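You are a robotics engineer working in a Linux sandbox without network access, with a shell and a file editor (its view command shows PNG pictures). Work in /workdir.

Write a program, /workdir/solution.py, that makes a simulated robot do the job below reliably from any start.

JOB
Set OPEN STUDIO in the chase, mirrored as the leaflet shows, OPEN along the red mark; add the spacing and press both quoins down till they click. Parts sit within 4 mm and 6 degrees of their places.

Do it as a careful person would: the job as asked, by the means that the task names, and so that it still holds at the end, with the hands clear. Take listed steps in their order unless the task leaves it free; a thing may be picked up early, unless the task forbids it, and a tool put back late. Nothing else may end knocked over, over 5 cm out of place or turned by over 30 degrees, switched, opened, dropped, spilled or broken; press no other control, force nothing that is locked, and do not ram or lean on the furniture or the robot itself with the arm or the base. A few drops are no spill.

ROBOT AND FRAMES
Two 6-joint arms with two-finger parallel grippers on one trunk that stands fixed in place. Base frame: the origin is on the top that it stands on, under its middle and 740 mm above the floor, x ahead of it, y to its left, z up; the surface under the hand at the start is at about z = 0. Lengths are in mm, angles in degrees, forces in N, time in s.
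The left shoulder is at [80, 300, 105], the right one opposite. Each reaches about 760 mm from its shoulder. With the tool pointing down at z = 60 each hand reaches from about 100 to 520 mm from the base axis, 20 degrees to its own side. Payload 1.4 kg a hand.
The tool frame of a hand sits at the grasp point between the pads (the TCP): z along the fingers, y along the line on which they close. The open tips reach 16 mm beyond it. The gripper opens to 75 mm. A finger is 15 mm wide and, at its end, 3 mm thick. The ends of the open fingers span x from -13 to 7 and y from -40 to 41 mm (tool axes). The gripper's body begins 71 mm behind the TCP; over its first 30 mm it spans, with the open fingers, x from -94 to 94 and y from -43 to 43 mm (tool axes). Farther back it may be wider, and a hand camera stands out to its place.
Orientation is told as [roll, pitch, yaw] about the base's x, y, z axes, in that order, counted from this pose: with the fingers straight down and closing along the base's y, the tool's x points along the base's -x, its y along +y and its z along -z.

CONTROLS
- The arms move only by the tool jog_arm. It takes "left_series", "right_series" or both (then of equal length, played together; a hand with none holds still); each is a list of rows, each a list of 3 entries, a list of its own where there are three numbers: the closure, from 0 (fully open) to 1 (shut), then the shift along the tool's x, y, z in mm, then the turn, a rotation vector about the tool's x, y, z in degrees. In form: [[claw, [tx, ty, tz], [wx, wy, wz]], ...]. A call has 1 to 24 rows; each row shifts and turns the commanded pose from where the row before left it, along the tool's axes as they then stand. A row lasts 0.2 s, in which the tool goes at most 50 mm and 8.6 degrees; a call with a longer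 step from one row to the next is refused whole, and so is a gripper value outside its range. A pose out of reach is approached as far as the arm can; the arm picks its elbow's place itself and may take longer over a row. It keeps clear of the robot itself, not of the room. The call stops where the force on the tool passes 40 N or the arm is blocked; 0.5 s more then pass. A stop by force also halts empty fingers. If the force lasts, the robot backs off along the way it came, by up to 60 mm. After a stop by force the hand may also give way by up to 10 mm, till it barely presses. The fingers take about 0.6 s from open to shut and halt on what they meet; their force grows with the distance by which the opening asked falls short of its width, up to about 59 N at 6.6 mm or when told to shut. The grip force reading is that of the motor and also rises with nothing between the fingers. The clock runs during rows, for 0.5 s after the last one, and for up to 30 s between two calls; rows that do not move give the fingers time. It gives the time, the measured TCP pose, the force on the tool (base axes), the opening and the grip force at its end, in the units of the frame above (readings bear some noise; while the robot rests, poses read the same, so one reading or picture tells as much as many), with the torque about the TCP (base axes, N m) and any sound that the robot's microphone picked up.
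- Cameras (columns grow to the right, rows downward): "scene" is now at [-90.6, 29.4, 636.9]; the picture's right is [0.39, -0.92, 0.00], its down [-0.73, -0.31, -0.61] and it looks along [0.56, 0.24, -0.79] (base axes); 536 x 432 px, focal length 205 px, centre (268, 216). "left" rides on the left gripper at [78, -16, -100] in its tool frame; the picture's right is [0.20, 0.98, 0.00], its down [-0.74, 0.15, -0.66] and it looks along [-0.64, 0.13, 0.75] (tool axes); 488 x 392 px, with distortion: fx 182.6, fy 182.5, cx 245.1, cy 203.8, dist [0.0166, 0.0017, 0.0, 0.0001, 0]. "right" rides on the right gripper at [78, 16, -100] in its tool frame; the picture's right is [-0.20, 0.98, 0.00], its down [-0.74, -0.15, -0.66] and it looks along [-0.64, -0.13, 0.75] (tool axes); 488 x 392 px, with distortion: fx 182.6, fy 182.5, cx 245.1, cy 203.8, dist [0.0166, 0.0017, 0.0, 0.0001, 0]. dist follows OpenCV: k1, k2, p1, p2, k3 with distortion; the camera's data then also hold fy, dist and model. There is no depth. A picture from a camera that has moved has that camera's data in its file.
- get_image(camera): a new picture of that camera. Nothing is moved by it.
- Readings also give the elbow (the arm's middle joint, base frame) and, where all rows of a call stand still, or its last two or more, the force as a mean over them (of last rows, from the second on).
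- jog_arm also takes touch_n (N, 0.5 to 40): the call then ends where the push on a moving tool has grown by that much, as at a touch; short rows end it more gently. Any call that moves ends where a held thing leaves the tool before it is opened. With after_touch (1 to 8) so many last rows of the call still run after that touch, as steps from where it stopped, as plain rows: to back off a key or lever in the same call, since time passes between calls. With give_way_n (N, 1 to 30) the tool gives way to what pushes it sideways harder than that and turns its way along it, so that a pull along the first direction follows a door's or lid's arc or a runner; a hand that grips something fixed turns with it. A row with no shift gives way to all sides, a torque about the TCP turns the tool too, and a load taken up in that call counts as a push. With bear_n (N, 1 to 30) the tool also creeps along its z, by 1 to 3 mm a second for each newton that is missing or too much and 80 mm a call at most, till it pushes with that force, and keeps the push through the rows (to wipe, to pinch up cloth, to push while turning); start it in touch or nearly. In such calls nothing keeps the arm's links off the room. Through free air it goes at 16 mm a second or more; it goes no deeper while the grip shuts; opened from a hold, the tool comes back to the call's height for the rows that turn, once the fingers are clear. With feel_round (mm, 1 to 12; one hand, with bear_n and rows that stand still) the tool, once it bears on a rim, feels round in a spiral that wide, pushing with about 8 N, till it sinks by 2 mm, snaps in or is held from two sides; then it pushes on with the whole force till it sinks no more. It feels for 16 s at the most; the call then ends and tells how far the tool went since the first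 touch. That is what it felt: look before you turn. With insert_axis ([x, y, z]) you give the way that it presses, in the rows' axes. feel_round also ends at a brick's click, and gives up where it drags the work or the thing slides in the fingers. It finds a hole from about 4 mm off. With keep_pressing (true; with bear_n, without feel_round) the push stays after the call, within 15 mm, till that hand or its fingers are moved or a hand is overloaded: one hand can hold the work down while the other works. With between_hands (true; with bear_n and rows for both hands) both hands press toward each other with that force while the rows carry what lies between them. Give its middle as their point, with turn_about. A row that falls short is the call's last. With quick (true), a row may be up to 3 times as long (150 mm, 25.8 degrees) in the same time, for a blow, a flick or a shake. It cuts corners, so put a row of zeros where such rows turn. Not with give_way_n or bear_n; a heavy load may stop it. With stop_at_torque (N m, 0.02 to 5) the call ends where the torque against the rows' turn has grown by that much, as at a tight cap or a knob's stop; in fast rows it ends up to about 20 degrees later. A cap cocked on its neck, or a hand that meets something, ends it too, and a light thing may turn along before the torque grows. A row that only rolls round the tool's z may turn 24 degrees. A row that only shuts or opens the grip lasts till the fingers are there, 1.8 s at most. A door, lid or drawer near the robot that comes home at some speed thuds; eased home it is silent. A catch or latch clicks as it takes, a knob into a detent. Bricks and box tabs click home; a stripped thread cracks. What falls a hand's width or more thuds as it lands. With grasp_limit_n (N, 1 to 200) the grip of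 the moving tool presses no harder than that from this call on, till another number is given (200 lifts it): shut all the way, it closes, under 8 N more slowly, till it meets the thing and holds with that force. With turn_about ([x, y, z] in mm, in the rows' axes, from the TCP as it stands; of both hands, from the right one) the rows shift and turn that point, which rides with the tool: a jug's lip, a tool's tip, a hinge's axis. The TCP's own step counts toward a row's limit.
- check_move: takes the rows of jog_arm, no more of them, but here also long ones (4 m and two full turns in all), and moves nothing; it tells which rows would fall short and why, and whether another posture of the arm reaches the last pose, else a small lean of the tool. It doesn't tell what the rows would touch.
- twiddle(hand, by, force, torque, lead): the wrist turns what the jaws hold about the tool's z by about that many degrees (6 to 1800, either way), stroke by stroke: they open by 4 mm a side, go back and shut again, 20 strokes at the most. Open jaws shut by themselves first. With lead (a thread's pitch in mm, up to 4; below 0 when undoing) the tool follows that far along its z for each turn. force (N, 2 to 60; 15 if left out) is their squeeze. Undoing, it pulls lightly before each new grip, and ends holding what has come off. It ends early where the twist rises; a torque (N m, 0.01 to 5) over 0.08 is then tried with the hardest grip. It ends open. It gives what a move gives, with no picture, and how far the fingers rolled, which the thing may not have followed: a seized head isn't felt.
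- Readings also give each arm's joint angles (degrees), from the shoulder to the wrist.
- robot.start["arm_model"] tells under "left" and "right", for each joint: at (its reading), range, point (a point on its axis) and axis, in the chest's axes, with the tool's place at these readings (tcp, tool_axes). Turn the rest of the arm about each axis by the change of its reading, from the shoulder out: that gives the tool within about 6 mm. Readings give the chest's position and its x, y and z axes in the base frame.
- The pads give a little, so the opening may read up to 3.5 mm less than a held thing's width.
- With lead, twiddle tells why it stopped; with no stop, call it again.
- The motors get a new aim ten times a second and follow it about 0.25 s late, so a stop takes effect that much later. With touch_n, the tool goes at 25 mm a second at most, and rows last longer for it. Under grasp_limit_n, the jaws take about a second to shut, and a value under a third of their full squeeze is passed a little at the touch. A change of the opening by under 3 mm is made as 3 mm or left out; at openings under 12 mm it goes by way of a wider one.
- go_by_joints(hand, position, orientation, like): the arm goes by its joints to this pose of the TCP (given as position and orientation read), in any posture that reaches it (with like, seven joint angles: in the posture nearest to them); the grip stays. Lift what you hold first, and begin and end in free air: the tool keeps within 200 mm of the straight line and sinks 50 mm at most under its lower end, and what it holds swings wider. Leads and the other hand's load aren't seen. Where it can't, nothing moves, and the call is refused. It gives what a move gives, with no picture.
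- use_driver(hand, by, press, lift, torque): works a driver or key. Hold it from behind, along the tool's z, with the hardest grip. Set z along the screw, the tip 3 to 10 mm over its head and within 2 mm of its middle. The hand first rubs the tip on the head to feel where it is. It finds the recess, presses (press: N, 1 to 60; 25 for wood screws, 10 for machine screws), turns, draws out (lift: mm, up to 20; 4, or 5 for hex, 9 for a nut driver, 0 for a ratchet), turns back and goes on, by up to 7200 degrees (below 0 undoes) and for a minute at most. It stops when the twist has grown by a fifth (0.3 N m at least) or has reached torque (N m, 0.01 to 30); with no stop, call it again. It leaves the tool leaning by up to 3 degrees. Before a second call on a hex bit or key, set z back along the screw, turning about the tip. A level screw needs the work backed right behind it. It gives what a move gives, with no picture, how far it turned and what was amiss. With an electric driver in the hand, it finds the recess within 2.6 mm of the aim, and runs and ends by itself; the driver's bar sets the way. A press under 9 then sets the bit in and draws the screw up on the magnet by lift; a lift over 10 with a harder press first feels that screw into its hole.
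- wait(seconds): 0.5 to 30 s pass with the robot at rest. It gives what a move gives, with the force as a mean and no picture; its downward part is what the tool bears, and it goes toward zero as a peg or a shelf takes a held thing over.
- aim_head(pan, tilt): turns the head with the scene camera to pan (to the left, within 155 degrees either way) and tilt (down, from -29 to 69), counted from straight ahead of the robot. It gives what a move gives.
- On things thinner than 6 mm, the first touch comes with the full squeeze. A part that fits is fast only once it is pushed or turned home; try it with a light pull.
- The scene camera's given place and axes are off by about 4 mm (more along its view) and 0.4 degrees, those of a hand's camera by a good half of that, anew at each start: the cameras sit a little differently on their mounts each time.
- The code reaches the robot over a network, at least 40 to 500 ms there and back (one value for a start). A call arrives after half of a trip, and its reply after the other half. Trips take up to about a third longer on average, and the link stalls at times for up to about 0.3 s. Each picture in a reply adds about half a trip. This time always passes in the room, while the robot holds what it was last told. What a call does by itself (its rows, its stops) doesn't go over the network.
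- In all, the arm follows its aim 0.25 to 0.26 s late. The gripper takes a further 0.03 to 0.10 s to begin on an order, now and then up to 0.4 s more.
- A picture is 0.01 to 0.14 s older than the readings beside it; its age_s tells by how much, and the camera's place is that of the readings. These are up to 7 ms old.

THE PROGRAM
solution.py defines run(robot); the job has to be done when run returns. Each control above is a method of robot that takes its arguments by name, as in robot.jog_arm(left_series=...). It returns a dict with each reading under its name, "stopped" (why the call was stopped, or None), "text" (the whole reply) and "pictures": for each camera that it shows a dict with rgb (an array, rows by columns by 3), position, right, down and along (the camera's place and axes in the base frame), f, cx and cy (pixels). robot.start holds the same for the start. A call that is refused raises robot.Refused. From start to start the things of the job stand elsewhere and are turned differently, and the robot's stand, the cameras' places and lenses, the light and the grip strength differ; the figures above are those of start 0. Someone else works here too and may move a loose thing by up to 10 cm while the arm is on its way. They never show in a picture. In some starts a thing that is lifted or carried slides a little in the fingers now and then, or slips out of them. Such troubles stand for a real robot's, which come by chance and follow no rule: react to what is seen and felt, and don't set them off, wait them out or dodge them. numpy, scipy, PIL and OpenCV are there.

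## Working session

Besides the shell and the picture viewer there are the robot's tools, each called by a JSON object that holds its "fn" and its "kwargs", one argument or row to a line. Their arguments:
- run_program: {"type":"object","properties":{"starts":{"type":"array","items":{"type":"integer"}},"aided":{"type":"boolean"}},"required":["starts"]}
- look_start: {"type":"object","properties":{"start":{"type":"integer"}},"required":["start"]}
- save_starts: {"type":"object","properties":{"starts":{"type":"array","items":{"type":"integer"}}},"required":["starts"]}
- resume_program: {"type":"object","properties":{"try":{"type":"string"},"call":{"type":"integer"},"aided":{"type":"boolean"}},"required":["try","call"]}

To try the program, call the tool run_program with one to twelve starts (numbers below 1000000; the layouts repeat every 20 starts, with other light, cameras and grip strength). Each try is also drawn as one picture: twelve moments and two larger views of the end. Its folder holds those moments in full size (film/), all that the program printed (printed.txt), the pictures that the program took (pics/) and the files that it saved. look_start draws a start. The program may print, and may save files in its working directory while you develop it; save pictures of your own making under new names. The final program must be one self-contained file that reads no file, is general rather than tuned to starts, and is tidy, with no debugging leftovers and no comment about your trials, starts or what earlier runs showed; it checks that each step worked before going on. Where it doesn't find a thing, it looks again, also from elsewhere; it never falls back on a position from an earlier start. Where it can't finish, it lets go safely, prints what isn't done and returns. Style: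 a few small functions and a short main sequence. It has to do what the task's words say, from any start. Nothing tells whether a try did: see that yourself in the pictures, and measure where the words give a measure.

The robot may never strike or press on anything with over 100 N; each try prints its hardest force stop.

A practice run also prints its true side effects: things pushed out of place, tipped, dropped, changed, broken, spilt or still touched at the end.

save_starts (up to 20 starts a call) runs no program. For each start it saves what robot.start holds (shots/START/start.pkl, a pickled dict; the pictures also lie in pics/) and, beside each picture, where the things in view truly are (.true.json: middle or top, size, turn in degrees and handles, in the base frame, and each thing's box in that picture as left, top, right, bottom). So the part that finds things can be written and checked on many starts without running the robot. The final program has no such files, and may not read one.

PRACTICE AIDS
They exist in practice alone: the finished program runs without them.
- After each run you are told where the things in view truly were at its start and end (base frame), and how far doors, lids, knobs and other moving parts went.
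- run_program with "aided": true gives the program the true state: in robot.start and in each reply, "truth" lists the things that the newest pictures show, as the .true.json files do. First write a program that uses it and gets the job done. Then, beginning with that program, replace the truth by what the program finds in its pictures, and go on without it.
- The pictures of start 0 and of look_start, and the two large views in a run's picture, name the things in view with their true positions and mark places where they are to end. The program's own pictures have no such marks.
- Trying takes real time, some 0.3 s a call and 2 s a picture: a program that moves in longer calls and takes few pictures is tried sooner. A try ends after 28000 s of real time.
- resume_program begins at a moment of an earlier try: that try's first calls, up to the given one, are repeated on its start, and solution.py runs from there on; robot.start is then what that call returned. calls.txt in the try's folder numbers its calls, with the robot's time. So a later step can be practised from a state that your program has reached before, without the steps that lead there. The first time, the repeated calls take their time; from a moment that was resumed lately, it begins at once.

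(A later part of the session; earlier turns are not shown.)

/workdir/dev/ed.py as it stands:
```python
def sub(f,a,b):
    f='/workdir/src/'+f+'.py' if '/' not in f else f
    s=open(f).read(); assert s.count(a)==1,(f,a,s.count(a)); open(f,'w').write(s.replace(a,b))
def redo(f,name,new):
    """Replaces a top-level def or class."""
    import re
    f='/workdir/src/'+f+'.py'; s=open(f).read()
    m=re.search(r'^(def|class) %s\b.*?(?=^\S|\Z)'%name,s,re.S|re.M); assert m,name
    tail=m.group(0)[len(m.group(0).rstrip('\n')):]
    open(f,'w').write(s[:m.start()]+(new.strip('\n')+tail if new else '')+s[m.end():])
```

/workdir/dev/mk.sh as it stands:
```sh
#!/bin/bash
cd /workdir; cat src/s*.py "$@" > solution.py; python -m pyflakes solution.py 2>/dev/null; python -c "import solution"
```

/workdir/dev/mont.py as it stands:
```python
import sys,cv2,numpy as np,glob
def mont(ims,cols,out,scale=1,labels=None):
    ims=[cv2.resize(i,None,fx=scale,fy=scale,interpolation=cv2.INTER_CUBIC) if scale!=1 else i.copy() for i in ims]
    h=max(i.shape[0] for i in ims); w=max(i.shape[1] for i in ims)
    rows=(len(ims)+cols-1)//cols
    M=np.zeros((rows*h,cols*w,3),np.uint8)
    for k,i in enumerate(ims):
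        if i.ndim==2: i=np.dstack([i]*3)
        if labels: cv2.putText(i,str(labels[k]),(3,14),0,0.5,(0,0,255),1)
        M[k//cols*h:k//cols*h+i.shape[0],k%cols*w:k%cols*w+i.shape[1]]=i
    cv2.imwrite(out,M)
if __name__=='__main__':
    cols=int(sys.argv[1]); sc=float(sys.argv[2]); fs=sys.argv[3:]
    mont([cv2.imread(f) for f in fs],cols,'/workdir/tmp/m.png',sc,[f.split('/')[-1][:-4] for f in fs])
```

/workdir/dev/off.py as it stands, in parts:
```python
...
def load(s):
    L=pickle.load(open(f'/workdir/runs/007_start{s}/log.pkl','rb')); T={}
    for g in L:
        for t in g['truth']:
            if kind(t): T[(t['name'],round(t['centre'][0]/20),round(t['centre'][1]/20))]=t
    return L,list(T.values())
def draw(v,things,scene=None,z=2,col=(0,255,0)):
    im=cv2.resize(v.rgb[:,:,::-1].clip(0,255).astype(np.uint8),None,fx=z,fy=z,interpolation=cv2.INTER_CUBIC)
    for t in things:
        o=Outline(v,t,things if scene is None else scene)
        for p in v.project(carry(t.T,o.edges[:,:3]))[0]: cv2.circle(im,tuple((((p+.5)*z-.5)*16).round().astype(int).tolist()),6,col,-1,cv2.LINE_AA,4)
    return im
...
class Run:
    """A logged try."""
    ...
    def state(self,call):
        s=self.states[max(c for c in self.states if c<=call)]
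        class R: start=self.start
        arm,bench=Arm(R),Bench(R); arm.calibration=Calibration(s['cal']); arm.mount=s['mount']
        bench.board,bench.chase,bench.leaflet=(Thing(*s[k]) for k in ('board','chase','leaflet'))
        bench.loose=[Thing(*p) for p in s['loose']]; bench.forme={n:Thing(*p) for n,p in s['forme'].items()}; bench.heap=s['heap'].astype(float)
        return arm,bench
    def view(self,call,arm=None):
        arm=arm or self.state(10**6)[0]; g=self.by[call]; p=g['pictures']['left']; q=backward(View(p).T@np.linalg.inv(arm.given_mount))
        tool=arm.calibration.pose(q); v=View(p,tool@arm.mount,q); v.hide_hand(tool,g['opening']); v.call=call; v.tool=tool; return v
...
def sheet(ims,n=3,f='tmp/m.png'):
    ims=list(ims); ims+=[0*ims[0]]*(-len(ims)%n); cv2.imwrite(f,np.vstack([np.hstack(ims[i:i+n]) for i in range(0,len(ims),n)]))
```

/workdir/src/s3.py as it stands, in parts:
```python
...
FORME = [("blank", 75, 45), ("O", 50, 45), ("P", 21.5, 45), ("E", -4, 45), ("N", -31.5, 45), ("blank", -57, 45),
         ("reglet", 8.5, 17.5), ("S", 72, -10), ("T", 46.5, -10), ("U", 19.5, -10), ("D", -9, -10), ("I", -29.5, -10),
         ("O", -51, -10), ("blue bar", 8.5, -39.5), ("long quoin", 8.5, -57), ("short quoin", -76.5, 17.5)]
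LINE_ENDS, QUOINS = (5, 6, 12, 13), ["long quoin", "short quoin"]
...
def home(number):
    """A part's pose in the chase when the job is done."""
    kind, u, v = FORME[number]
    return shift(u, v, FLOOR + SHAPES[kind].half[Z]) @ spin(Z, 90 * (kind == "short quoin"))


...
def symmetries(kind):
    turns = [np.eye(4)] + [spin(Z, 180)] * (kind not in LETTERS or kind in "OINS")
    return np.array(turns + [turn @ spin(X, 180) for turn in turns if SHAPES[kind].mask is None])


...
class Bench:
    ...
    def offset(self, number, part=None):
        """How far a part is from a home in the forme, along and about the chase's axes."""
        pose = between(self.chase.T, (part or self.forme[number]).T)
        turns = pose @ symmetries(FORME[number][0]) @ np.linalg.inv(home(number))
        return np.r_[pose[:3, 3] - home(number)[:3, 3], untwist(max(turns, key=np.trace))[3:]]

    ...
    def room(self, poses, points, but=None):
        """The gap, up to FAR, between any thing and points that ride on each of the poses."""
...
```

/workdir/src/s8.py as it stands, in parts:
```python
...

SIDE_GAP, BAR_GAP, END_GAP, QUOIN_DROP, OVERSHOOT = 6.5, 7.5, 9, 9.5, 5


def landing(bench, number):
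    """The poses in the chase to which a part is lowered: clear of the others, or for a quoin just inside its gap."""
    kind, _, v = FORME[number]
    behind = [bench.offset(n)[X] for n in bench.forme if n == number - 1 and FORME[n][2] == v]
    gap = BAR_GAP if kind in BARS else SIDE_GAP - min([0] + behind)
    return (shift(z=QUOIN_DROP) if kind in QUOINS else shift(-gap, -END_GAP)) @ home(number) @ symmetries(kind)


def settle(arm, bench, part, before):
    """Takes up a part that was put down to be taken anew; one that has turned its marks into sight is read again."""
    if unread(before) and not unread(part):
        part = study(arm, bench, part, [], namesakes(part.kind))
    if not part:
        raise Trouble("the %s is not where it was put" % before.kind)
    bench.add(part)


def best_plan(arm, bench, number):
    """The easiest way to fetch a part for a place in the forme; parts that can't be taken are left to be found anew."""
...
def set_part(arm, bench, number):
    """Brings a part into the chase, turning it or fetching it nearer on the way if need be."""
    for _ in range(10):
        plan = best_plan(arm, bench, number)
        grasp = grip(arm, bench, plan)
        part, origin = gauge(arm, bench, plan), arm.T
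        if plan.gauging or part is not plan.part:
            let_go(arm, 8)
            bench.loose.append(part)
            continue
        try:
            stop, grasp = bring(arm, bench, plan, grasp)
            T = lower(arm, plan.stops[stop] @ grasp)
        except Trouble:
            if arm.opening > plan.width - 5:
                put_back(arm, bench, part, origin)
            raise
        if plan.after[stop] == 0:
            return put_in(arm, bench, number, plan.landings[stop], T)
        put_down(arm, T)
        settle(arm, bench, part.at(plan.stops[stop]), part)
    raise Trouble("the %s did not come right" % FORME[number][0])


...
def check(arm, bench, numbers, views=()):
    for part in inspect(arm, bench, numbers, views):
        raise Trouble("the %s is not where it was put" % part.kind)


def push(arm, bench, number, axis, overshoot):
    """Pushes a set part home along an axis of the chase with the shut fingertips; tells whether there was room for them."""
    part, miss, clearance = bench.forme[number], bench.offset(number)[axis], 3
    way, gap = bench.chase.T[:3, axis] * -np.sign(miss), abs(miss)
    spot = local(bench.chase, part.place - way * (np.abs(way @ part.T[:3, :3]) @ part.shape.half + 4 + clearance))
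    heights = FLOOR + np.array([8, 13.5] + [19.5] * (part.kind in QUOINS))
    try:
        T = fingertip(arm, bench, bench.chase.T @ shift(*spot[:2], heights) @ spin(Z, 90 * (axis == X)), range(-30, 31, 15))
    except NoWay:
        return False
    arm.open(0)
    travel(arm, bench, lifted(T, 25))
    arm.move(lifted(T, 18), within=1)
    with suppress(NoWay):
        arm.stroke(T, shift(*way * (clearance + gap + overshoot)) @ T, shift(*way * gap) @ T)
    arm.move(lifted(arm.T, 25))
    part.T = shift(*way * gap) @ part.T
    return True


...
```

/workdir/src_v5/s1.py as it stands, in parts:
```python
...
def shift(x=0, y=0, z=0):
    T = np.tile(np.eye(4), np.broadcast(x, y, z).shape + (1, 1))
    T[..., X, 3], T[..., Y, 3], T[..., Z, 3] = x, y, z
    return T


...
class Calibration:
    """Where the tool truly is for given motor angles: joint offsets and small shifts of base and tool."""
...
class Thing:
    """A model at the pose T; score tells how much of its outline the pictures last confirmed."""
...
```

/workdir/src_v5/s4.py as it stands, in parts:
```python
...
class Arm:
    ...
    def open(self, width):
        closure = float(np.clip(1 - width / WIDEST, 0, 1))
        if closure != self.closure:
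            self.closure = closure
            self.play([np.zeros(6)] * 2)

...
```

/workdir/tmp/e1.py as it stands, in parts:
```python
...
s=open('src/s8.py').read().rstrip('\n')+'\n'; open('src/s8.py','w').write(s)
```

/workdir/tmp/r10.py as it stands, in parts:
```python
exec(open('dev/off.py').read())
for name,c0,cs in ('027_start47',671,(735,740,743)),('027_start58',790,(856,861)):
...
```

View /workdir/tmp/m.png

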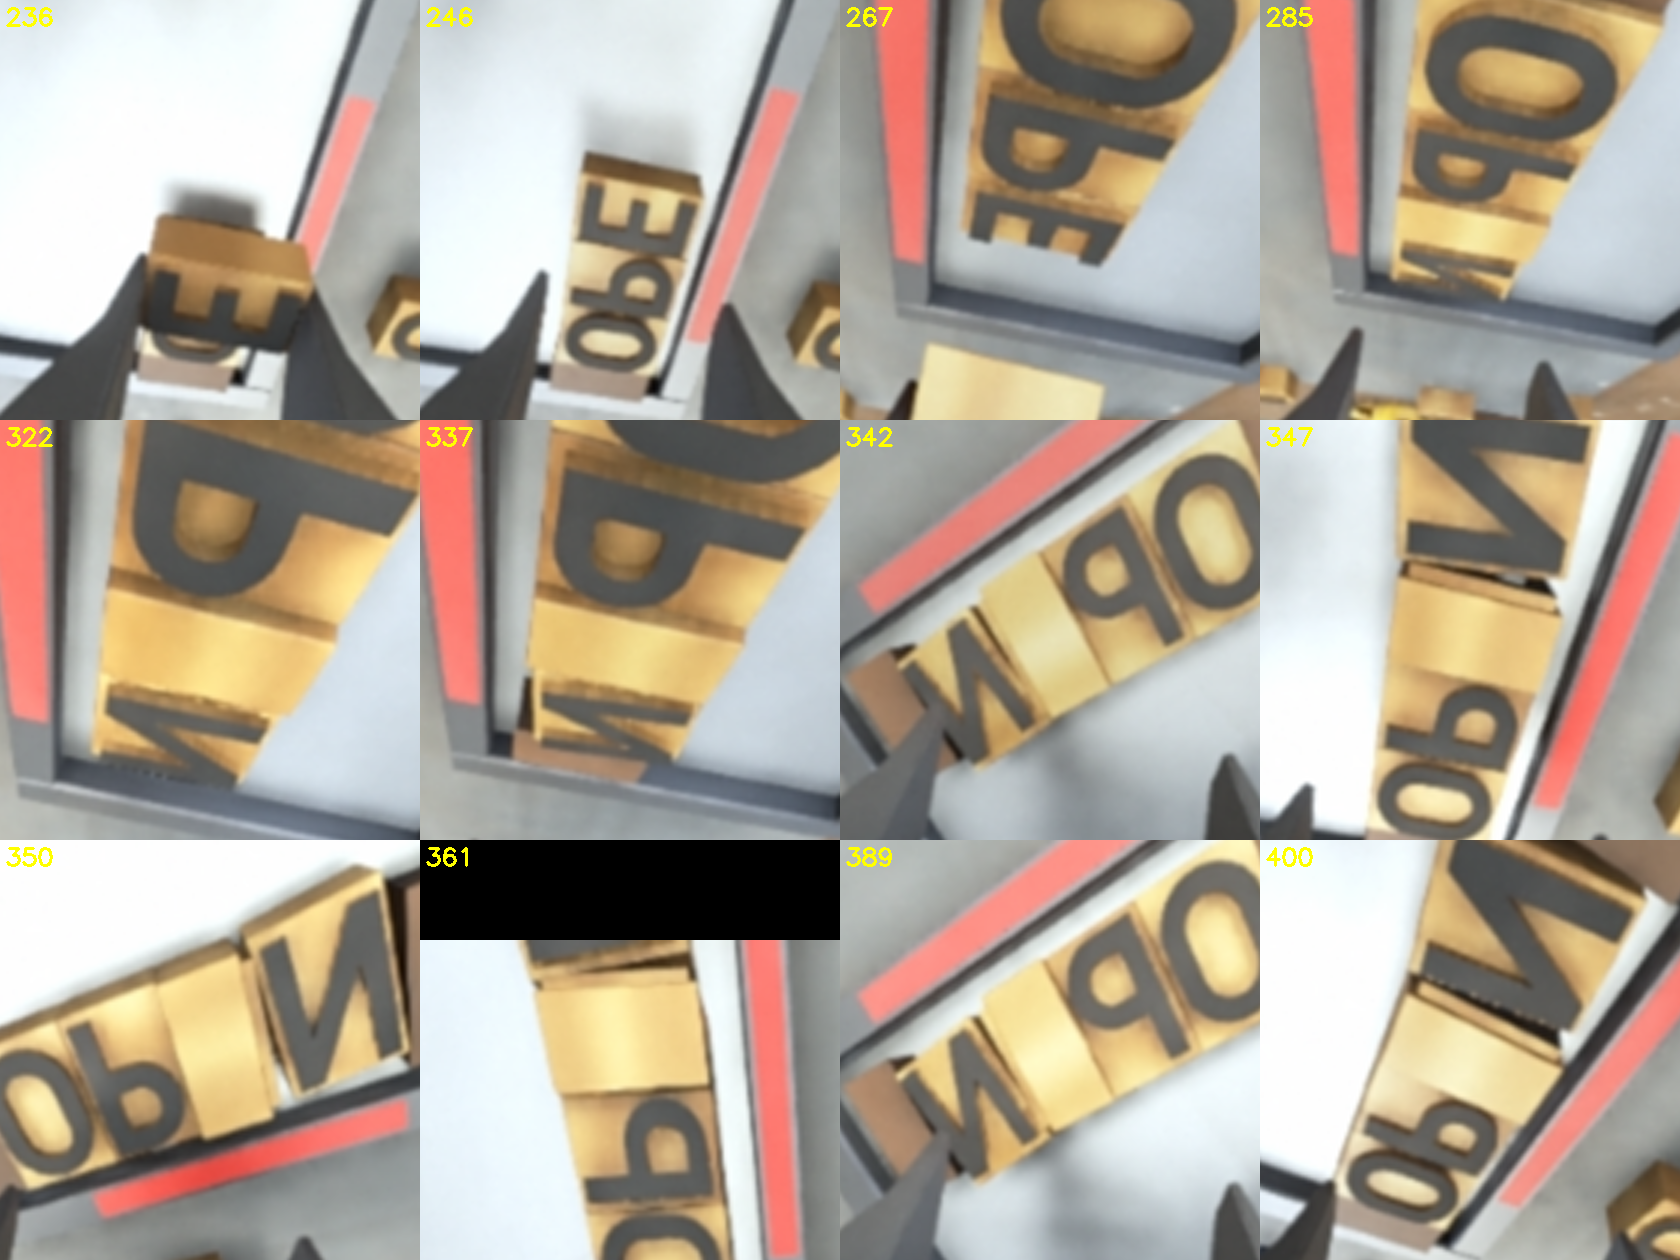

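```bash
cd /workdir; cat > tmp/v72.py <<'E'
exec(open('dev/off.py').read())
r=Run('028_start72')
ims=[]
for c in (251,267,285):
    arm,bench=r.state(c)
    v=r.view(c)
    im=draw(v,[p for p in bench.loose if p.kind=='N']+list(bench.forme.values()),None,2); cv2.putText(im,str(c),(5,25),0,.8,(0,255,255),2); ims.append(im)
sheet(ims,2)
E
python tmp/v72.py; grep -h -A3 "after 0.0 slid.* s0.[0-3]" runs/02[578]*/log.txt | cut -c1-150 | grep -v "move calls" | head -150
```

```text
[518 c336 r845]   stop 1 after 0.0 slid [ 2.2 -1.5 -0.5] s0.35
[539 c354 r867]   offset [  2.3 -10.1   1.2] s0.59
--
[1045 c628 r1483]   stop 1 after 0.0 slid [ 0.9  0.  -0. ] s0.30
[1060 c637 r1505]   offset [ -6.2 -11.6   1.2] s0.49
[1060 c637 r1505]   push 11 0 [ -6.2 -11.6   1.2]
[1083 c652 r1527]     chase [-0.7  3.6  0.   0.   0.  -0.3] [333.9 205.    9.4] y-134.6 t0.2
--
[715 c450 r954]   stop 1 after 0.0 slid [-0.3  0.1  0. ] s0.35
[732 c459 r969]   offset [-3.5 -8.6 -0. ] s0.68
[732 c459 r969] SET 5 blank refusals 0
[732 c490 r980]   pick blank [492.5 356.5  22. ] y44 t1 s0.63 cost 1.3 spare 12 lean 9 pad [0. 0. 0.]
--
[342 c425 r567]   stop 0 after 0.0 slid [0.5 0.1 0.6] s0.38
[356 c436 r583]   offset [-1.5 -8.5 -1.3] s0.72
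[356 c436 r583] SET 3 E refusals 0
[356 c467 r599]   pick E [385.5 355.   20.5] y-135 t0 s0.86 cost 5.0 spare 12 lean 0 pad [ 0.   0.  -1.2]
--
[537 c314 r756]   stop 1 after 0.0 slid [ 1.   0.  -0.6] s0.30
[556 c329 r780]   offset [ 0.5 -9.3 -1. ] s0.60
[556 c329 r780] SET 5 blank refusals 0
--
[602 c360 r820]   stop 1 after 0.0 slid [1.5 0.  0. ] s0.37
[618 c372 r837]   offset [-1.1 -9.4  0.4] s0.55
[618 c372 r837]   push 0 1 [ -0.7 -10.1  -0.2]
[639 c384 r857]   push 1 1 [-0.8 -9.7 -0.3]
--
[462 c437 r637]   stop 0 after 0.0 slid [ 2.7  0.1 -0.2] s0.39
[476 c449 r656]   offset [-2.3 -9.5  0.2] s0.70
[476 c449 r656] SET 5 blank refusals 0
[476 c480 r661]   pick blank [491.  354.5  18. ] y45 t0 s0.89 cost 1.0 spare 12 lean 20 pad [0. 0. 5.]
--
[449 c410 r553]   stop 3 after 0.0 slid [1. 0. 0.] s0.33
[469 c424 r575]   offset [-0.6 -9.3  0.3] s0.86
[469 c424 r575] SET 1 O refusals 0
[469 c486 r594]   pick O [441.1 411.6  20.6] y-135 t0 s0.81 cost 0.6 spare 12 lean 10 pad [ 0.   0.  -1.2]
--
[793 c423 r1596]   stop 1 after 0.0 slid [-1.7 -0.   0. ] s0.33
[821 c442 r1622]   offset [ 0.4 -6.9 -0.7] s0.89
[821 c442 r1622]   push 0 1 [ -0.7 -10.   -0. ]
--
[829 c483 r1324]   stop 0 after 0.0 slid [-0.3 -0.  -0. ] s0.36
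[852 c499 r1356]   offset [ 0.1 -8.5 -0. ] s0.60
[852 c499 r1356]   push 6 1 [ 0.1 -8.5 -0. ]
--
[1010 c629 r1519]   stop 0 after 0.0 slid [2.6 0.  0.1] s0.36
[1028 c641 r1544]   offset [ -8.6 -10.    0.4] s0.58
[1028 c641 r1544]   push 9 0 [ -8.6 -10.    0.4]
[1052 c656 r1563]   closed [ 0.  -9.7 -0.4] [  0.1 -11.1   0.1] [ 0.6 -9.7  1.2]
--
[719 c427 r1306]   stop 1 after 0.0 slid [ 0.5 -0.   0. ] s0.34
[739 c441 r1329]   offset [ 0.1 -8.   0.3] s0.83
[739 c441 r1329]   push 0 1 [ -0.8 -10.2  -0.1]
[761 c452 r1345]   push 1 1 [ -0.2 -10.1  -0. ]
--
[373 c268 r992]   stop 1 after 0.0 slid [ 2.8 -1.5  0. ] s0.19
[393 c285 r1034]     chase [ 2.   0.7 -0.1  0.   0.  -0.4] [334.3 195.9   9.8] y-135.4 t0.3
[393 c285 r1034]   offset [ 1.1 -9.7 -0.4] s0.66
--
[380 c448 r993]   stop 0 after 0.0 slid [ 3.4 -3.2  0. ] s0.36
[393 c459 r1011]   offset [-3.5 -0.   0. ] s0.66
[393 c459 r1011] SET 3 E refusals 0
[393 c490 r1023]   pick E [495.4 420.9  20.5] y33 t0 s0.87 cost 5.3 spare 12 lean 10 pad [ 0.   0.  -1.2]
--
[673 c711 r1336]   stop 1 after 0.0 slid [-0.1 -3.8 -0. ] s0.11
[686 c722 r1356]     chase [ 2.6 -2.  -0.1  0.  -0.  -0.9] [298.5 272.1   9.2] y124.0 t0.3
[691 c727 r1360]     chase [-4.8  1.6  0.1 -0.   0.   0.9] [299.9 267.2   9.3] y124.9 t0.3
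[691 c727 r1360]   offset [ 0.1 -7.4  0.3] s0.46
--
[767 c477 r1512]   stop 0 after 0.0 slid [-0.7 -0.1  0.1] s0.33
[782 c487 r1530]   offset [ 0.9 -9.  -1.4] s0.71
[782 c487 r1530]   push 6 1 [ 0.9 -9.  -1.4]
[801 c501 r1544]     chase [-1.3 -1.6  0.  -0.   0.   0.3] [335.3 204.3   9.2] y-134.6 t0.2
--
[942 c610 r1686]   stop 0 after 0.0 slid [1.5 0.  0.2] s0.38
[959 c622 r1710]   offset [ -9.9 -11.3   3.1] s0.64
[959 c622 r1710]   push 9 0 [ -9.9 -11.3   3.1]
```

View /workdir/tmp/m.png

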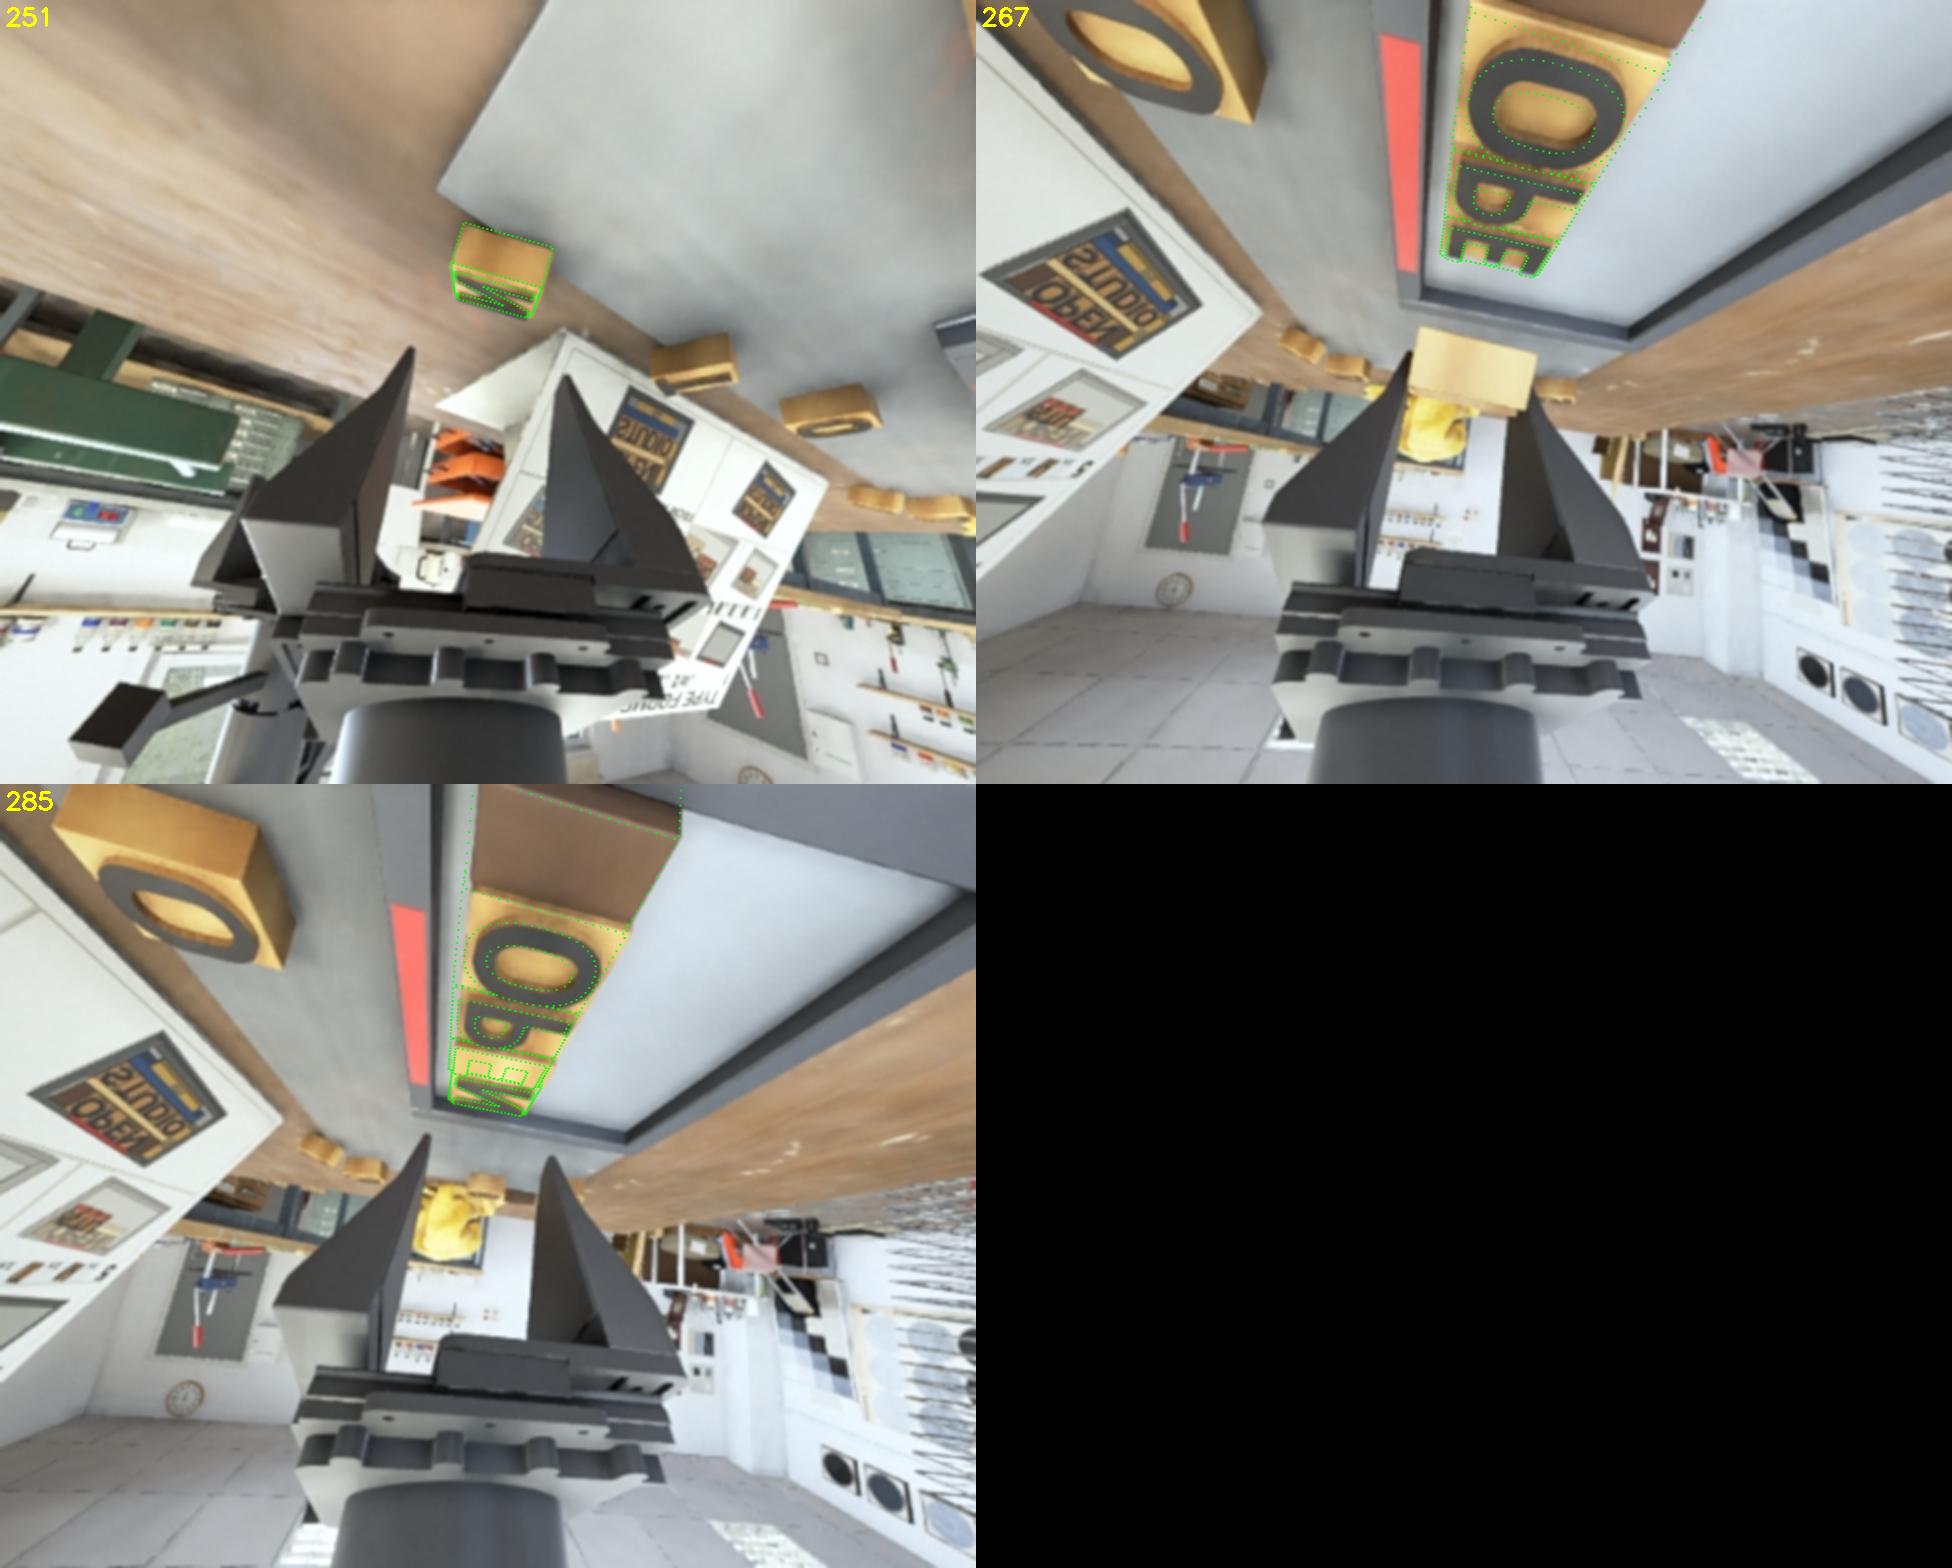

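```bash
cd /workdir; cat dev/spy.py; ls dev; cat dev/ed.py; grep -n "INSIDE\|FLOOR\|LETTERS =" src/s1.py; cat src/s4.py src/s5.py
```

```text
# ---- dev harness
import pickle as _pk, time as _time, traceback as _tb
np.set_printoptions(precision=1, suppress=True, linewidth=220)
_log = open('log.txt', 'w'); _S = dict(t=0, n=0, truth={}, pics=[], t0=_time.time(), calls=[])
def say(*a): print('[%d c%d r%d]' % (_S['t'], _S['n'], _time.time() - _S['t0']), *a, file=_log, flush=True)
class Spy:
    def __init__(self, robot): self.robot, self.start, self.Refused, self.last = robot, robot.start, robot.Refused, robot.start
    def jog_arm(self, **k):
        _S['n'] += 1; r = self.last = self.robot.jog_arm(**k); _S['t'] = r.get('t', 0)
        _S['calls'].append((_S['n'], k, {a: b for a, b in r.items() if a.startswith('left') or a in ('t', 'stopped', 'text')}))
        extra = [a for a in r if not a.startswith(('left_', 'right_', 'chest', 'head', 'left joints allow', 'stops so far')) and a not in ('t', 'stopped', 'text', 'pictures', 'truth')]
        if r['stopped'] or extra: say('   !', r['stopped'], {a: r[a] for a in extra})
        return r
    def get_image(self, **k):
        _S['n'] += 1; g = self.robot.get_image(**k); g.update({a: v for a, v in self.last.items() if a not in g}); g['call'] = _S['n']
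        for p in g['pictures'].values(): p['rgb'] = np.asarray(p['rgb'])
        _S['pics'].append(g); _S['truth'] = g.get('truth', []); return g
    def check_move(self, **k):
        _S['n'] += 1; r = self.robot.check_move(**k)
        if 'left hand would fall short' in r: _S['short'] = _S.get('short', 0) + 1
        return r
    def __getattr__(self, name):
        def call(**k):
            _S['n'] += 1; return getattr(self.robot, name)(**k)
        return call
def _yaw(T): return np.degrees(np.arctan2(T[1, 0], T[0, 0]))
def _tilt(T): return np.degrees(np.arccos(np.clip(T[2, 2], -1, 1)))
def _d(p): return 'None' if p is None else '%s %s y%.0f t%.0f s%.2f' % (p.kind, p.place, _yaw(p.T), _tilt(p.T), getattr(p, 'score', -1))
def _wrap(name, before=None, after=None):
    f = globals()[name]
    def g(*a, **k):
        x = before(*a, **k) if before else None
        r = f(*a, **k)
        if after: after(r, x, *a, **k)
        return r
    globals()[name] = g
def _pack(arm, bench):
    th = lambda p: (p.kind, p.T)
    return dict(cal=arm.calibration.values, mount=arm.mount, given=arm.given_mount, closure=arm.closure, board=th(bench.board), chase=th(bench.chase), leaflet=th(bench.leaflet),
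                loose=[th(p) for p in bench.loose], forme={n: th(p) for n, p in bench.forme.items()}, heap=bench.heap.astype(np.float16), posts=bench.posts)
_states = {}
def _snap(arm, bench, *a, **k):
    _states[_S['n']] = _pack(arm, bench); _S['arm'], _S['bench'] = arm, bench
def _look(self, _f=Arm.look):
    v = _f(self); v.call = _S['n']; _S['pics'][-1].update(T=v.T, tool=self.T, opening=self.opening); return v
Arm.look = _look
def _move(self, T, pace=15, within=np.inf, _f=Arm.move):
    n = _S['n']; r = _f(self, T, pace, within); m = untwist(between(self.T, T))
    _S.setdefault('moves', []).append((_S['n'], _S['n'] - n, within, m, T))
    if _S['n'] - n > 4: say('   move calls', _S['n'] - n, m)
    return r
Arm.move = _move
_wrap('find_feet', None, lambda r, x, arm, bench: say('feet', arm.calibration.values, _d(bench.chase)))
_wrap('find_parts', None, lambda r, x, *a: say('candidates', '; '.join('%s %.2f' % (p.kind, p.score) for p in r)))
_wrap('study', lambda arm, bench, part, *a: (_snap(arm, bench), _d(part))[1], lambda r, x, *a: say('  study', x, '->', _d(r)))
_wrap('take_stock', lambda arm, bench, views: (_snap(arm, bench), say('stock views', [v.call for v in views])), lambda r, x, arm, bench, views: say('stock missing', dict(bench.missing())))
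_wrap('set_part', lambda arm, bench, n: (_snap(arm, bench), say('SET', n, FORME[n][0], 'refusals', _S.get('short', 0))), lambda r, x, arm, bench, n: n in bench.forme and say('  offset', bench.offset(n)[[0, 1, 5]], 's%.2f' % bench.forme[n].score))
_wrap('grip', lambda arm, bench, plan: (_snap(arm, bench), plan.part.T, say('  pick', _d(plan.part), 'cost %.1f spare %.0f lean %.0f' % (plan.cost, plan.spare, 180 - _tilt(plan.part.T @ plan.approach)), 'pad', carry(plan.grasp, PAD[:3, 3])))[1],
      lambda r, x, arm, bench, plan: say('  held %.1f/%.0f' % (arm.opening, plan.width), 'seen', untwist(between(x, plan.part.T))[[0, 1, 2]], 's%.2f' % plan.part.score))
_wrap('still_there', None, lambda r, x, part, *a: r or say('    NOT THERE', _d(part), 'seen', _d(_S['seen']), 'exp %.0f' % _S['seen'].expected))
_wrap('bring', None, lambda r, x, arm, bench, plan, grasp: say('  stop', r[0], 'after %.1f' % plan.after[r[0]], 'slid', untwist(between(grasp, r[1]))[::2], 's%.2f' % _S['held']))
_wrap('sight_chase', lambda bench, *a: bench.chase.T, lambda r, x, bench, *a: norm(untwist(between(x, bench.chase.T))) > 2 and say('    chase', untwist(between(x, bench.chase.T)), bench.chase.place, 'y%.1f t%.1f' % (_yaw(bench.chase.T), _tilt(bench.chase.T))))
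_wrap('push', lambda arm, bench, n, axis, *a: say('  push', n, axis, bench.offset(n)[[0, 1, 5]]))
_wrap('close_up', lambda arm, bench, n: (_snap(arm, bench), _S['n'])[1], lambda r, x, arm, bench, n: _S['n'] > x and say('  closed', *[bench.offset(m)[[0, 1, 5]] for m in range(n + 1) if m in bench.forme and FORME[m][2] == FORME[n][2]]))
_wrap('park', lambda arm, bench: _snap(arm, bench), lambda r, x, arm, bench: say('FINAL', *[bench.offset(m)[[0, 1, 5]] for m in sorted(bench.forme)]))
_wrap('sight_held', None, lambda r, x, *a: _S.update(held=r.score))
_wrap('fit_along', None, lambda r, x, *a: _S.update(seen=r))
_wrap('tighten', lambda arm, bench: (_snap(arm, bench), say('TIGHTEN')), lambda r, x, arm, bench: say('  tight', *[bench.offset(m)[[0, 1, 5]] for m in LINE_ENDS]))
_wrap('lower', None, lambda r, x, arm, T, *a: arm.borne and say('  borne', r[2, 3] - T[2, 3]))
_wrap('press', lambda arm, bench, n: (_snap(arm, bench), say('PRESS', n)))
_print = print
def print(*a, **k):
    if 'file' not in k: say('PRINT', *a)
    if len(a) > 1 and isinstance(a[1], Exception) and not isinstance(a[1], Trouble): say('BUG', ''.join(_tb.format_exception(a[1]))[-900:])
    _print(*a, **k)
_run = run
def run(robot):
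    try:
        _run(Spy(robot))
    except Exception:
        say(_tb.format_exc()); _print(_tb.format_exc()[-600:])
    finally:
        say('END'); _pk.dump(dict(start=robot.start, pics=_S['pics'], states=_states, calls=_S['calls'], moves=_S.get('moves')), open('log.pkl', 'wb'))
base.py
cam.py
data.py
e1.py
e2.py
e3.py
ed.py
eng.py
ev.py
mk.sh
mont.py
off.py
parts.py
spy.py
x1.py
x2.py
x3.py
x4.py
def sub(f,a,b):
    f='/workdir/src/'+f+'.py' if '/' not in f else f
    s=open(f).read(); assert s.count(a)==1,(f,a,s.count(a)); open(f,'w').write(s.replace(a,b))
def redo(f,name,new):
    """Replaces a top-level def or class."""
    import re
    f='/workdir/src/'+f+'.py'; s=open(f).read()
    m=re.search(r'^(def|class) %s\b.*?(?=^\S|\Z)'%name,s,re.S|re.M); assert m,name
    tail=m.group(0)[len(m.group(0).rstrip('\n')):]
    open(f,'w').write(s[:m.start()]+(new.strip('\n')+tail if new else '')+s[m.end():])
153:BOARD_TOP, FLOOR, WALL, INSIDE = 9, 4.6, 16, (85, 66)
211:    u, v = INSIDE
213:    lines = ring(rectangle(u, v), FLOOR) + ring(rectangle(u + .3, v + .3), WALL) + ring(rectangle(a, b), WALL) + ring(rectangle(a, b), 0)
214:    return Shape([((-u, -v, 0), (u, v, FLOOR), "floor")] + [(*wall, "steel") for wall in walls], lines,
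220:LETTERS = {


# ---------------------------------------------------------------- moving the arm

def line(A, B, n=25):
    d = untwist(between(A, B))
    return np.array([A @ twist(d * s) for s in np.linspace(0, 1, n)])


def steps_through(path):
    """The steps of the tool from one set of motor angles to the next."""
    aims = forward(path)
    return np.array([untwist(between(a, b)) for a, b in zip(aims, aims[1:])])


def lifted(T, height):
    return shift(z=height) @ T


class Arm:
    """The left arm. Its poses are true ones; the calibration turns them into what the motors read."""

    def __init__(self, robot):
        self.robot, self.calibration, self.closure, self.pad_give, self.sounds = robot, Calibration(), 0, 1, []
        self.mount = self.given_mount = between(read_pose(robot.start), View(robot.start["pictures"]["left"]).T)
        self.note(robot.start)

    def note(self, reply):
        self.reply, self.q, self.opening = reply, backward(read_pose(reply)), reply["left_gripper_width"]
        self.borne = reply["left_wrist_force"][Z] > 4.5
        self.sounds += [(sound, self.T[:3, 3]) for sound in re.findall("snap|click|pop", str(reply.get("heard")))]

    @property
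    def T(self):
        return self.calibration.pose(self.q)

    def play(self, steps, **options):
        """Whether the arm went through all the steps without falling short."""
        rows = [[self.closure, step[:3].tolist(), step[3:].tolist()] for step in steps]
        for i in range(0, len(rows), 24):
            try:
                self.note(self.robot.jog_arm(left_series=rows[i:i + 24], **options))
            except self.robot.Refused as refusal:
                raise Trouble("a move was refused: %s" % refusal)
            if self.reply["stopped"]:
                raise Trouble("the arm was stopped: %s" % self.reply["stopped"])
            if any("out of reach" in key for key in self.reply):
                return False
        return True

    def allows(self, path, skip=0):
        """Whether the robot, which keeps the hand off its own body, would let it go through up to 24 sets of motor angles."""
        rows = [[self.closure, step[:3].tolist(), step[3:].tolist()] for step in steps_through(np.r_[[self.q], path])]
        short = self.robot.check_move(left_series=rows).get("left hand would fall short", "")
        return all(int(row) <= skip for row in re.findall(r"\d+", short.split("(")[0]))

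    def follow(self, path, pace):
        """Moves through closely spaced motor angles, by about pace mm a row, slowly enough for the joints' give to keep up."""
        steps, give = steps_through(path), backward(self.calibration.pose(path)) - path
        rows = np.max([norm(steps[:, :3], axis=1) / pace, norm(steps[:, 3:], axis=1) / min(7, pace / 2),
                       np.abs(np.diff(give, axis=0)).max(1) / .6], 0)
        clock = np.r_[0, np.cumsum(rows + 1e-6)]
        ease = [.3, .6] if clock[-1] > 3 else []
        ticks = np.cumsum([0, *ease, *[1] * int(clock[-1] + 1), *ease[::-1]])
        path = np.array([np.interp(ticks / ticks[-1] * clock[-1], clock, angles) for angles in path.T]).T
        arrived = self.play([*steps_through(path)] + [np.zeros(6)] * (1 + bool(ease)))
        if not arrived and norm(steps_through(np.array([self.q, path[-1]]))) > 10:
            raise NoWay("the arm fell short")

    def move(self, T, pace=15, within=np.inf):
        """Goes straight to a pose, and corrects till it is within so many mm of it or is borne up by something."""
        for _ in range(8):
            self.follow(self.calibration.joints(line(self.T, T)), pace)
            miss = untwist(between(self.T, T))
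            if self.borne or max(norm(miss[:3]), norm(miss[3:])) < within:
                break

    def stroke(self, *poses):
        """Goes through poses without correcting, so that it presses gently where they lie beyond what it meets."""
        for A, B in zip((self.T, *poses), poses):
            self.follow(self.calibration.joints(line(A, B)), 5)

    def open(self, width):
        closure = float(np.clip(1 - width / WIDEST, 0, 1))
        if closure != self.closure:
            self.closure = closure
            self.play([np.zeros(6)] * 2)

    def look(self):
        picture = self.robot.get_image(camera="left")["pictures"]["left"]
        self.q = backward(View(picture).T @ np.linalg.inv(self.given_mount))
        view = View(picture, self.T @ self.mount, self.q)
        view.hide_hand(self.T, self.opening)
        return view


def polar(azimuth, radius, z, roll=0, lean=0):
    """A pose of the tool about the arm's base, leaning outward."""
    return shift(*SHOULDER[:2]) @ spin(Z, azimuth) @ shift(radius, 0, z) @ spin(Y, 180 - lean) @ spin(Z, roll)


# ---------------------------------------------------------------- keeping clear of things

BODY = np.r_[box_points((-92, -45, -52), (7, 45, -51), 12)[::2], box_points((-90, -45, -250), (0, 45, -100), 50),
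             box_points((72, -30, -122), (97, -2, -99), 15)]
HOVER, MARGINS, HIGH = 30, (12, 4), [(15, 85, 78, 0), (25, 62, 72, 0), (-2, 95, 82, 0), (5, 70, 80, 0)]


def hand_points(inner, outer):
    """Points of the hand, with the room that its fingers take between two openings."""
    levels = np.array([16, 13, 10, 6, 2, -3, -9, -16, -24, -33, -43])
    backs, thicks = (np.interp(-levels, -FINGER[:, 0], FINGER[:, i]) for i in (1, 2))
    return np.r_[BODY, [(x, side * y, z) for z, back, thick in zip(levels, backs, thicks) for side in (-1, 1)
                        for x in np.linspace(back, 6.5, 4) for y in (inner / 2, outer / 2 + thick)]]


def hover(T):
    """The pose from which the tool comes in to T."""
    return lifted(T, HOVER) @ shift(z=-HOVER)


def strain(arm, *poses):
    """A cost for poses near the limits of the arm; infinite out of reach."""
    slack = np.min([arm.calibration.slack(T) for T in poses], 0)
    return np.where(slack > 1.5, np.maximum(16 - slack, 0) ** 2 / 100, np.inf)


def admits(arm, T, margin):
    """Whether the robot would let the hand come in to a pose and lift from it, with a margin toward its own body."""
    inward = [shift(*(post - T[:2, 3]) * margin / norm(post - T[:2, 3])) @ T for post in (SHOULDER[:2], 0)]
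    end = arm.calibration.joints(np.array([hover(T), T @ shift(z=-25), *inward, T, lifted(T, HOVER)]))
    stops = [arm.q, *[np.r_[max(q[0], -55), HIGH[0], q[5]] for q in (arm.q, end[0])], end[0]]
    return arm.allows(np.concatenate([np.linspace(a, b, 7)[1:] for a, b in zip(stops, stops[1:])] + [end[1:]]), 17)


def cheapest(arm, poses, cost, margins=MARGINS):
    """The index of the cheapest pose that the robot admits, with the widest of the margins that leaves any."""
    for margin, i in itertools.product(margins, np.argsort(cost, axis=None)[:60]):
        index = np.unravel_index(i, cost.shape)
        if cost[index] < np.inf and admits(arm, poses[index], margin):
            return index
    raise NoWay("no room for the hand")


def travel(arm, bench, T, load=np.zeros((0, 3))):
    """Goes to a pose over everything; load holds the points of a part in the hand."""
    a, b, points = arm.q, arm.calibration.joints(T), np.r_[hand_points(0, arm.opening), load]
    over = [[np.r_[max(q[0], least), posture, q[5]] for q in (a, b)] for least in (-180, -55) for posture in HIGH]
    best, route = -np.inf, None
    for stops in [[]] + [[(a + b) / 2 - (0, rise, 0, 0, 0, 0)] for rise in (4, 8)] + [[(c + d) / 2] for c, d in over] + over:
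        stops = [a, *stops, b]
        path = np.concatenate([np.linspace(c, d, 32) for c, d in zip(stops, stops[1:])])
        poses = arm.calibration.pose(path)
        room, tip = bench.room(poses, points), poses[:, :3, 3]
        wanted = np.min([room[i] - 2 + .1 * norm(tip - tip[i], axis=1) for i in (0, -1)], 0)
        margin = (room - np.minimum(wanted, FAR - 3)).min()
        if margin > best and room.min() > min(room[0], room[-1], 5) - 2 and arm.allows(path[3::4]):
            best, route = margin, path
        if best >= 0:
            break
    if route is None:
        raise NoWay("no clear way")
    arm.follow(route, 30 if len(load) else 40)


def look_at(arm, bench, target, distance, side=(0, 0, 0)):
    """Takes a picture of a point from above or from a side; gives a list of it, empty where the hand can't get there."""
    yaw, pitch, roll = grid(range(0, 360, 15), range(-45, 31, 15), range(-30, 31, 15)).reshape(-1, 3).T
    focus = carry(arm.mount, distance * np.array([0, -.36, .93]))
    poses = shift(*target) @ spin(Z, yaw) @ spin(Y, 180 + pitch) @ spin(X, roll) @ shift(*-focus)
    sight, wish = ((poses @ arm.mount)[:, :3, 3] - target) / distance, np.add(side, (0, 0, 1))
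    cost = strain(arm, poses) + 8 * (1 - sight @ wish / norm(wish)) + (pitch ** 2 + roll ** 2) / 2500
    cost += np.abs(arm.calibration.joints(poses) - arm.q).max(1) / 200
    cost += np.interp(bench.room(poses, hand_points(0, WIDEST)), (8, 12, 20), (10, 4, 0))
    for T in poses[[i for i in np.argsort(cost)[:12:3] if cost[i] < 10]]:
        with suppress(NoWay):
            travel(arm, bench, T)
            arm.open(WIDEST)
            return [arm.look()]
    return []
```

```bash
cd /workdir; cp -r src src_v6; cat > tmp/e.py <<'E'
exec(open('dev/ed.py').read())
sub('s8','SIDE_GAP, BAR_GAP, END_GAP, QUOIN_DROP, OVERSHOOT = 6.5, 7.5, 9, 9.5, 5','SIDE_GAP, END_GAP, LINE_PLAY, QUOIN_DROP, OVERSHOOT = 9, 9, 15, 9.5, 5')
redo('s8','landing','''
def landing(bench, number):
    """The poses in the chase to which a part is lowered: clear of the others, or for a quoin just inside its gap."""
    kind, _, v = FORME[number]
    offsets = {n: bench.offset(n)[X] for n in bench.forme if FORME[n][2] == v}
    behind, ahead = min(offsets.get(number - 1, 0), 0), offsets.get(number + 1, -LINE_PLAY if number in LINE_ENDS else -np.inf)
    aside = shift(max(behind - SIDE_GAP, (behind + ahead) / 2), -END_GAP)
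    return (shift(z=QUOIN_DROP) if kind in QUOINS else aside) @ home(number) @ symmetries(kind)


def make_room(arm, bench, number):
    """Pushes the later parts of a line away from a place that has to be filled anew."""
    later = [n for n in bench.forme if n > number and FORME[n][2] == FORME[number][2]]
    if number + 1 in later and bench.offset(number + 1)[X] > -SIDE_GAP and push(arm, bench, number + 1, X, OVERSHOOT, -LINE_PLAY):
        check(arm, bench, later)
''')
sub('s8','''        plan = best_plan(arm, bench, number)
''','''        make_room(arm, bench, number)
        plan = best_plan(arm, bench, number)
''')
sub('s8','''def push(arm, bench, number, axis, overshoot):
    """Pushes a set part home along an axis of the chase with the shut fingertips; tells whether there was room for them."""
    part, miss, clearance = bench.forme[number], bench.offset(number)[axis], 3''','''def push(arm, bench, number, axis, overshoot, offset=0):
    """Pushes a set part along an axis of the chase, home or to an offset from it; tells whether the shut fingertips had room."""
    part, miss, clearance = bench.forme[number], bench.offset(number)[axis] - offset, 3''')
E
python tmp/e.py
cat > dev/res.py <<'E'

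def find_feet(arm, bench):
    S = _pk.load(open('/workdir/runs/%s/log.pkl' % _TRY, 'rb'))['states']; s = S[max(c for c in S if c <= _CALL)]
    arm.calibration = Calibration(s['cal']); arm.mount = s['mount']; arm.given_mount = s['given']; arm.closure = s['closure']
    bench.board, bench.chase, bench.leaflet = (Thing(*s[k]) for k in ('board', 'chase', 'leaflet'))
    bench.loose = [Thing(*p) for p in s['loose']]; bench.forme = {n: Thing(*p) for n, p in s['forme'].items()}; bench.heap = s['heap'].astype(float); bench.posts = s['posts']
E
echo "_TRY, _CALL = '028_start72', 405" > tmp/which.py
dev/mk.sh dev/spy.py tmp/which.py dev/res.py; sed -n '400,410p' runs/028_start72/calls.txt | cut -c1-200
```

```text
400 554.5 s get_image
401 554.8 s check_move
402 554.9 s check_move
403 560.2 s jog_arm
404 561.6 s jog_arm
405 561.8 s get_image
406 577.9 s check_move
407 579.1 s jog_arm
408 579.2 s check_move
409 580.6 s jog_arm
410 580.7 s get_image
```

{"fn": "resume_program", "kwargs": {
  "try": "028_start72",
  "call": 405
}}

```text
start 72: the program ran to its end; ended at 1716 s after 907 calls; force stops 0; side effects: none; picture: runs/029_start72/film.png
truly, at the start (base frame, mm): type chase middle [332.0, 205.0, 17.0], turned -135.0 degrees; blank spacing block middle [487.0, 354.0, 18.0], turned -135.0 degrees; letter o block middle [405.0, 83.0, 21.0], turned -136.0 degrees; letter p block middle [520.0, 299.0, 21.0], turned -71.0 degrees; letter e block middle [354.0, 388.0, 17.0], turned 18.0 degrees; letter n block middle [270.0, -123.0, 17.0], turned 165.0 degrees; blank spacing block middle [532.0, 475.0, 14.0], turned 10.0 degrees; letter s block middle [446.0, 431.0, 21.0], turned 67.0 degrees; letter t block middle [346.0, -17.0, 21.0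], turned -151.0 degrees; letter u block middle [645.0, 313.0, 21.0], turned -124.0 degrees; letter d block middle [533.0, 400.0, 21.0], turned -135.0 degrees; letter i block middle [637.0, 250.0, 18.0], turned 62.0 degrees; letter o block middle [407.0, 361.0, 21.0], turned 146.0 degrees; pale wooden reglet middle [209.0, 17.0, 18.0], turned -135.0 degrees; blue furniture bar middle [180.0, 47.0, 18.0], turned -135.0 degrees; long quoin middle [149.0, 77.0, 20.0], turned -135.0 degrees
truly, at the end (base frame, mm): type chase middle [332.0, 203.0, 17.0], turned -135.0 degrees; blank spacing block middle [311.0, 118.0, 22.0], turned -135.0 degrees; letter o block middle [361.0, 246.0, 25.0], turned 45.0 degrees; letter p block middle [348.0, 156.0, 25.0], turned -135.0 degrees; letter e block middle [366.0, 174.0, 25.0], turned -135.0 degrees; letter n block middle [386.0, 193.0, 25.0], turned -135.0 degrees; blank spacing block middle [404.0, 211.0, 22.0], turned 45.0 degrees; letter s block middle [274.0, 159.0, 25.0], turned 45.0 degrees; letter t block middle [292.0, 177.0, 25.0], turned -135.0 degrees; letter u block middle [311.0, 196.0, 25.0], turned -135.0 degrees; letter d block middle [332.0, 216.0, 25.0], turned -135.0 degrees; letter i block middle [346.0, 231.0, 25.0], turned 45.0 degrees; letter o block middle [328.0, 135.0, 25.0], turned -135.0 degrees; pale wooden reglet middle [339.0, 184.0, 22.0], turned 45.0 degrees; blue furniture bar middle [298.0, 225.0, 22.0], turned 45.0 degrees; long quoin middle [286.0, 238.0, 24.0], turned 45.0 degrees
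The forme is set and locked.
```

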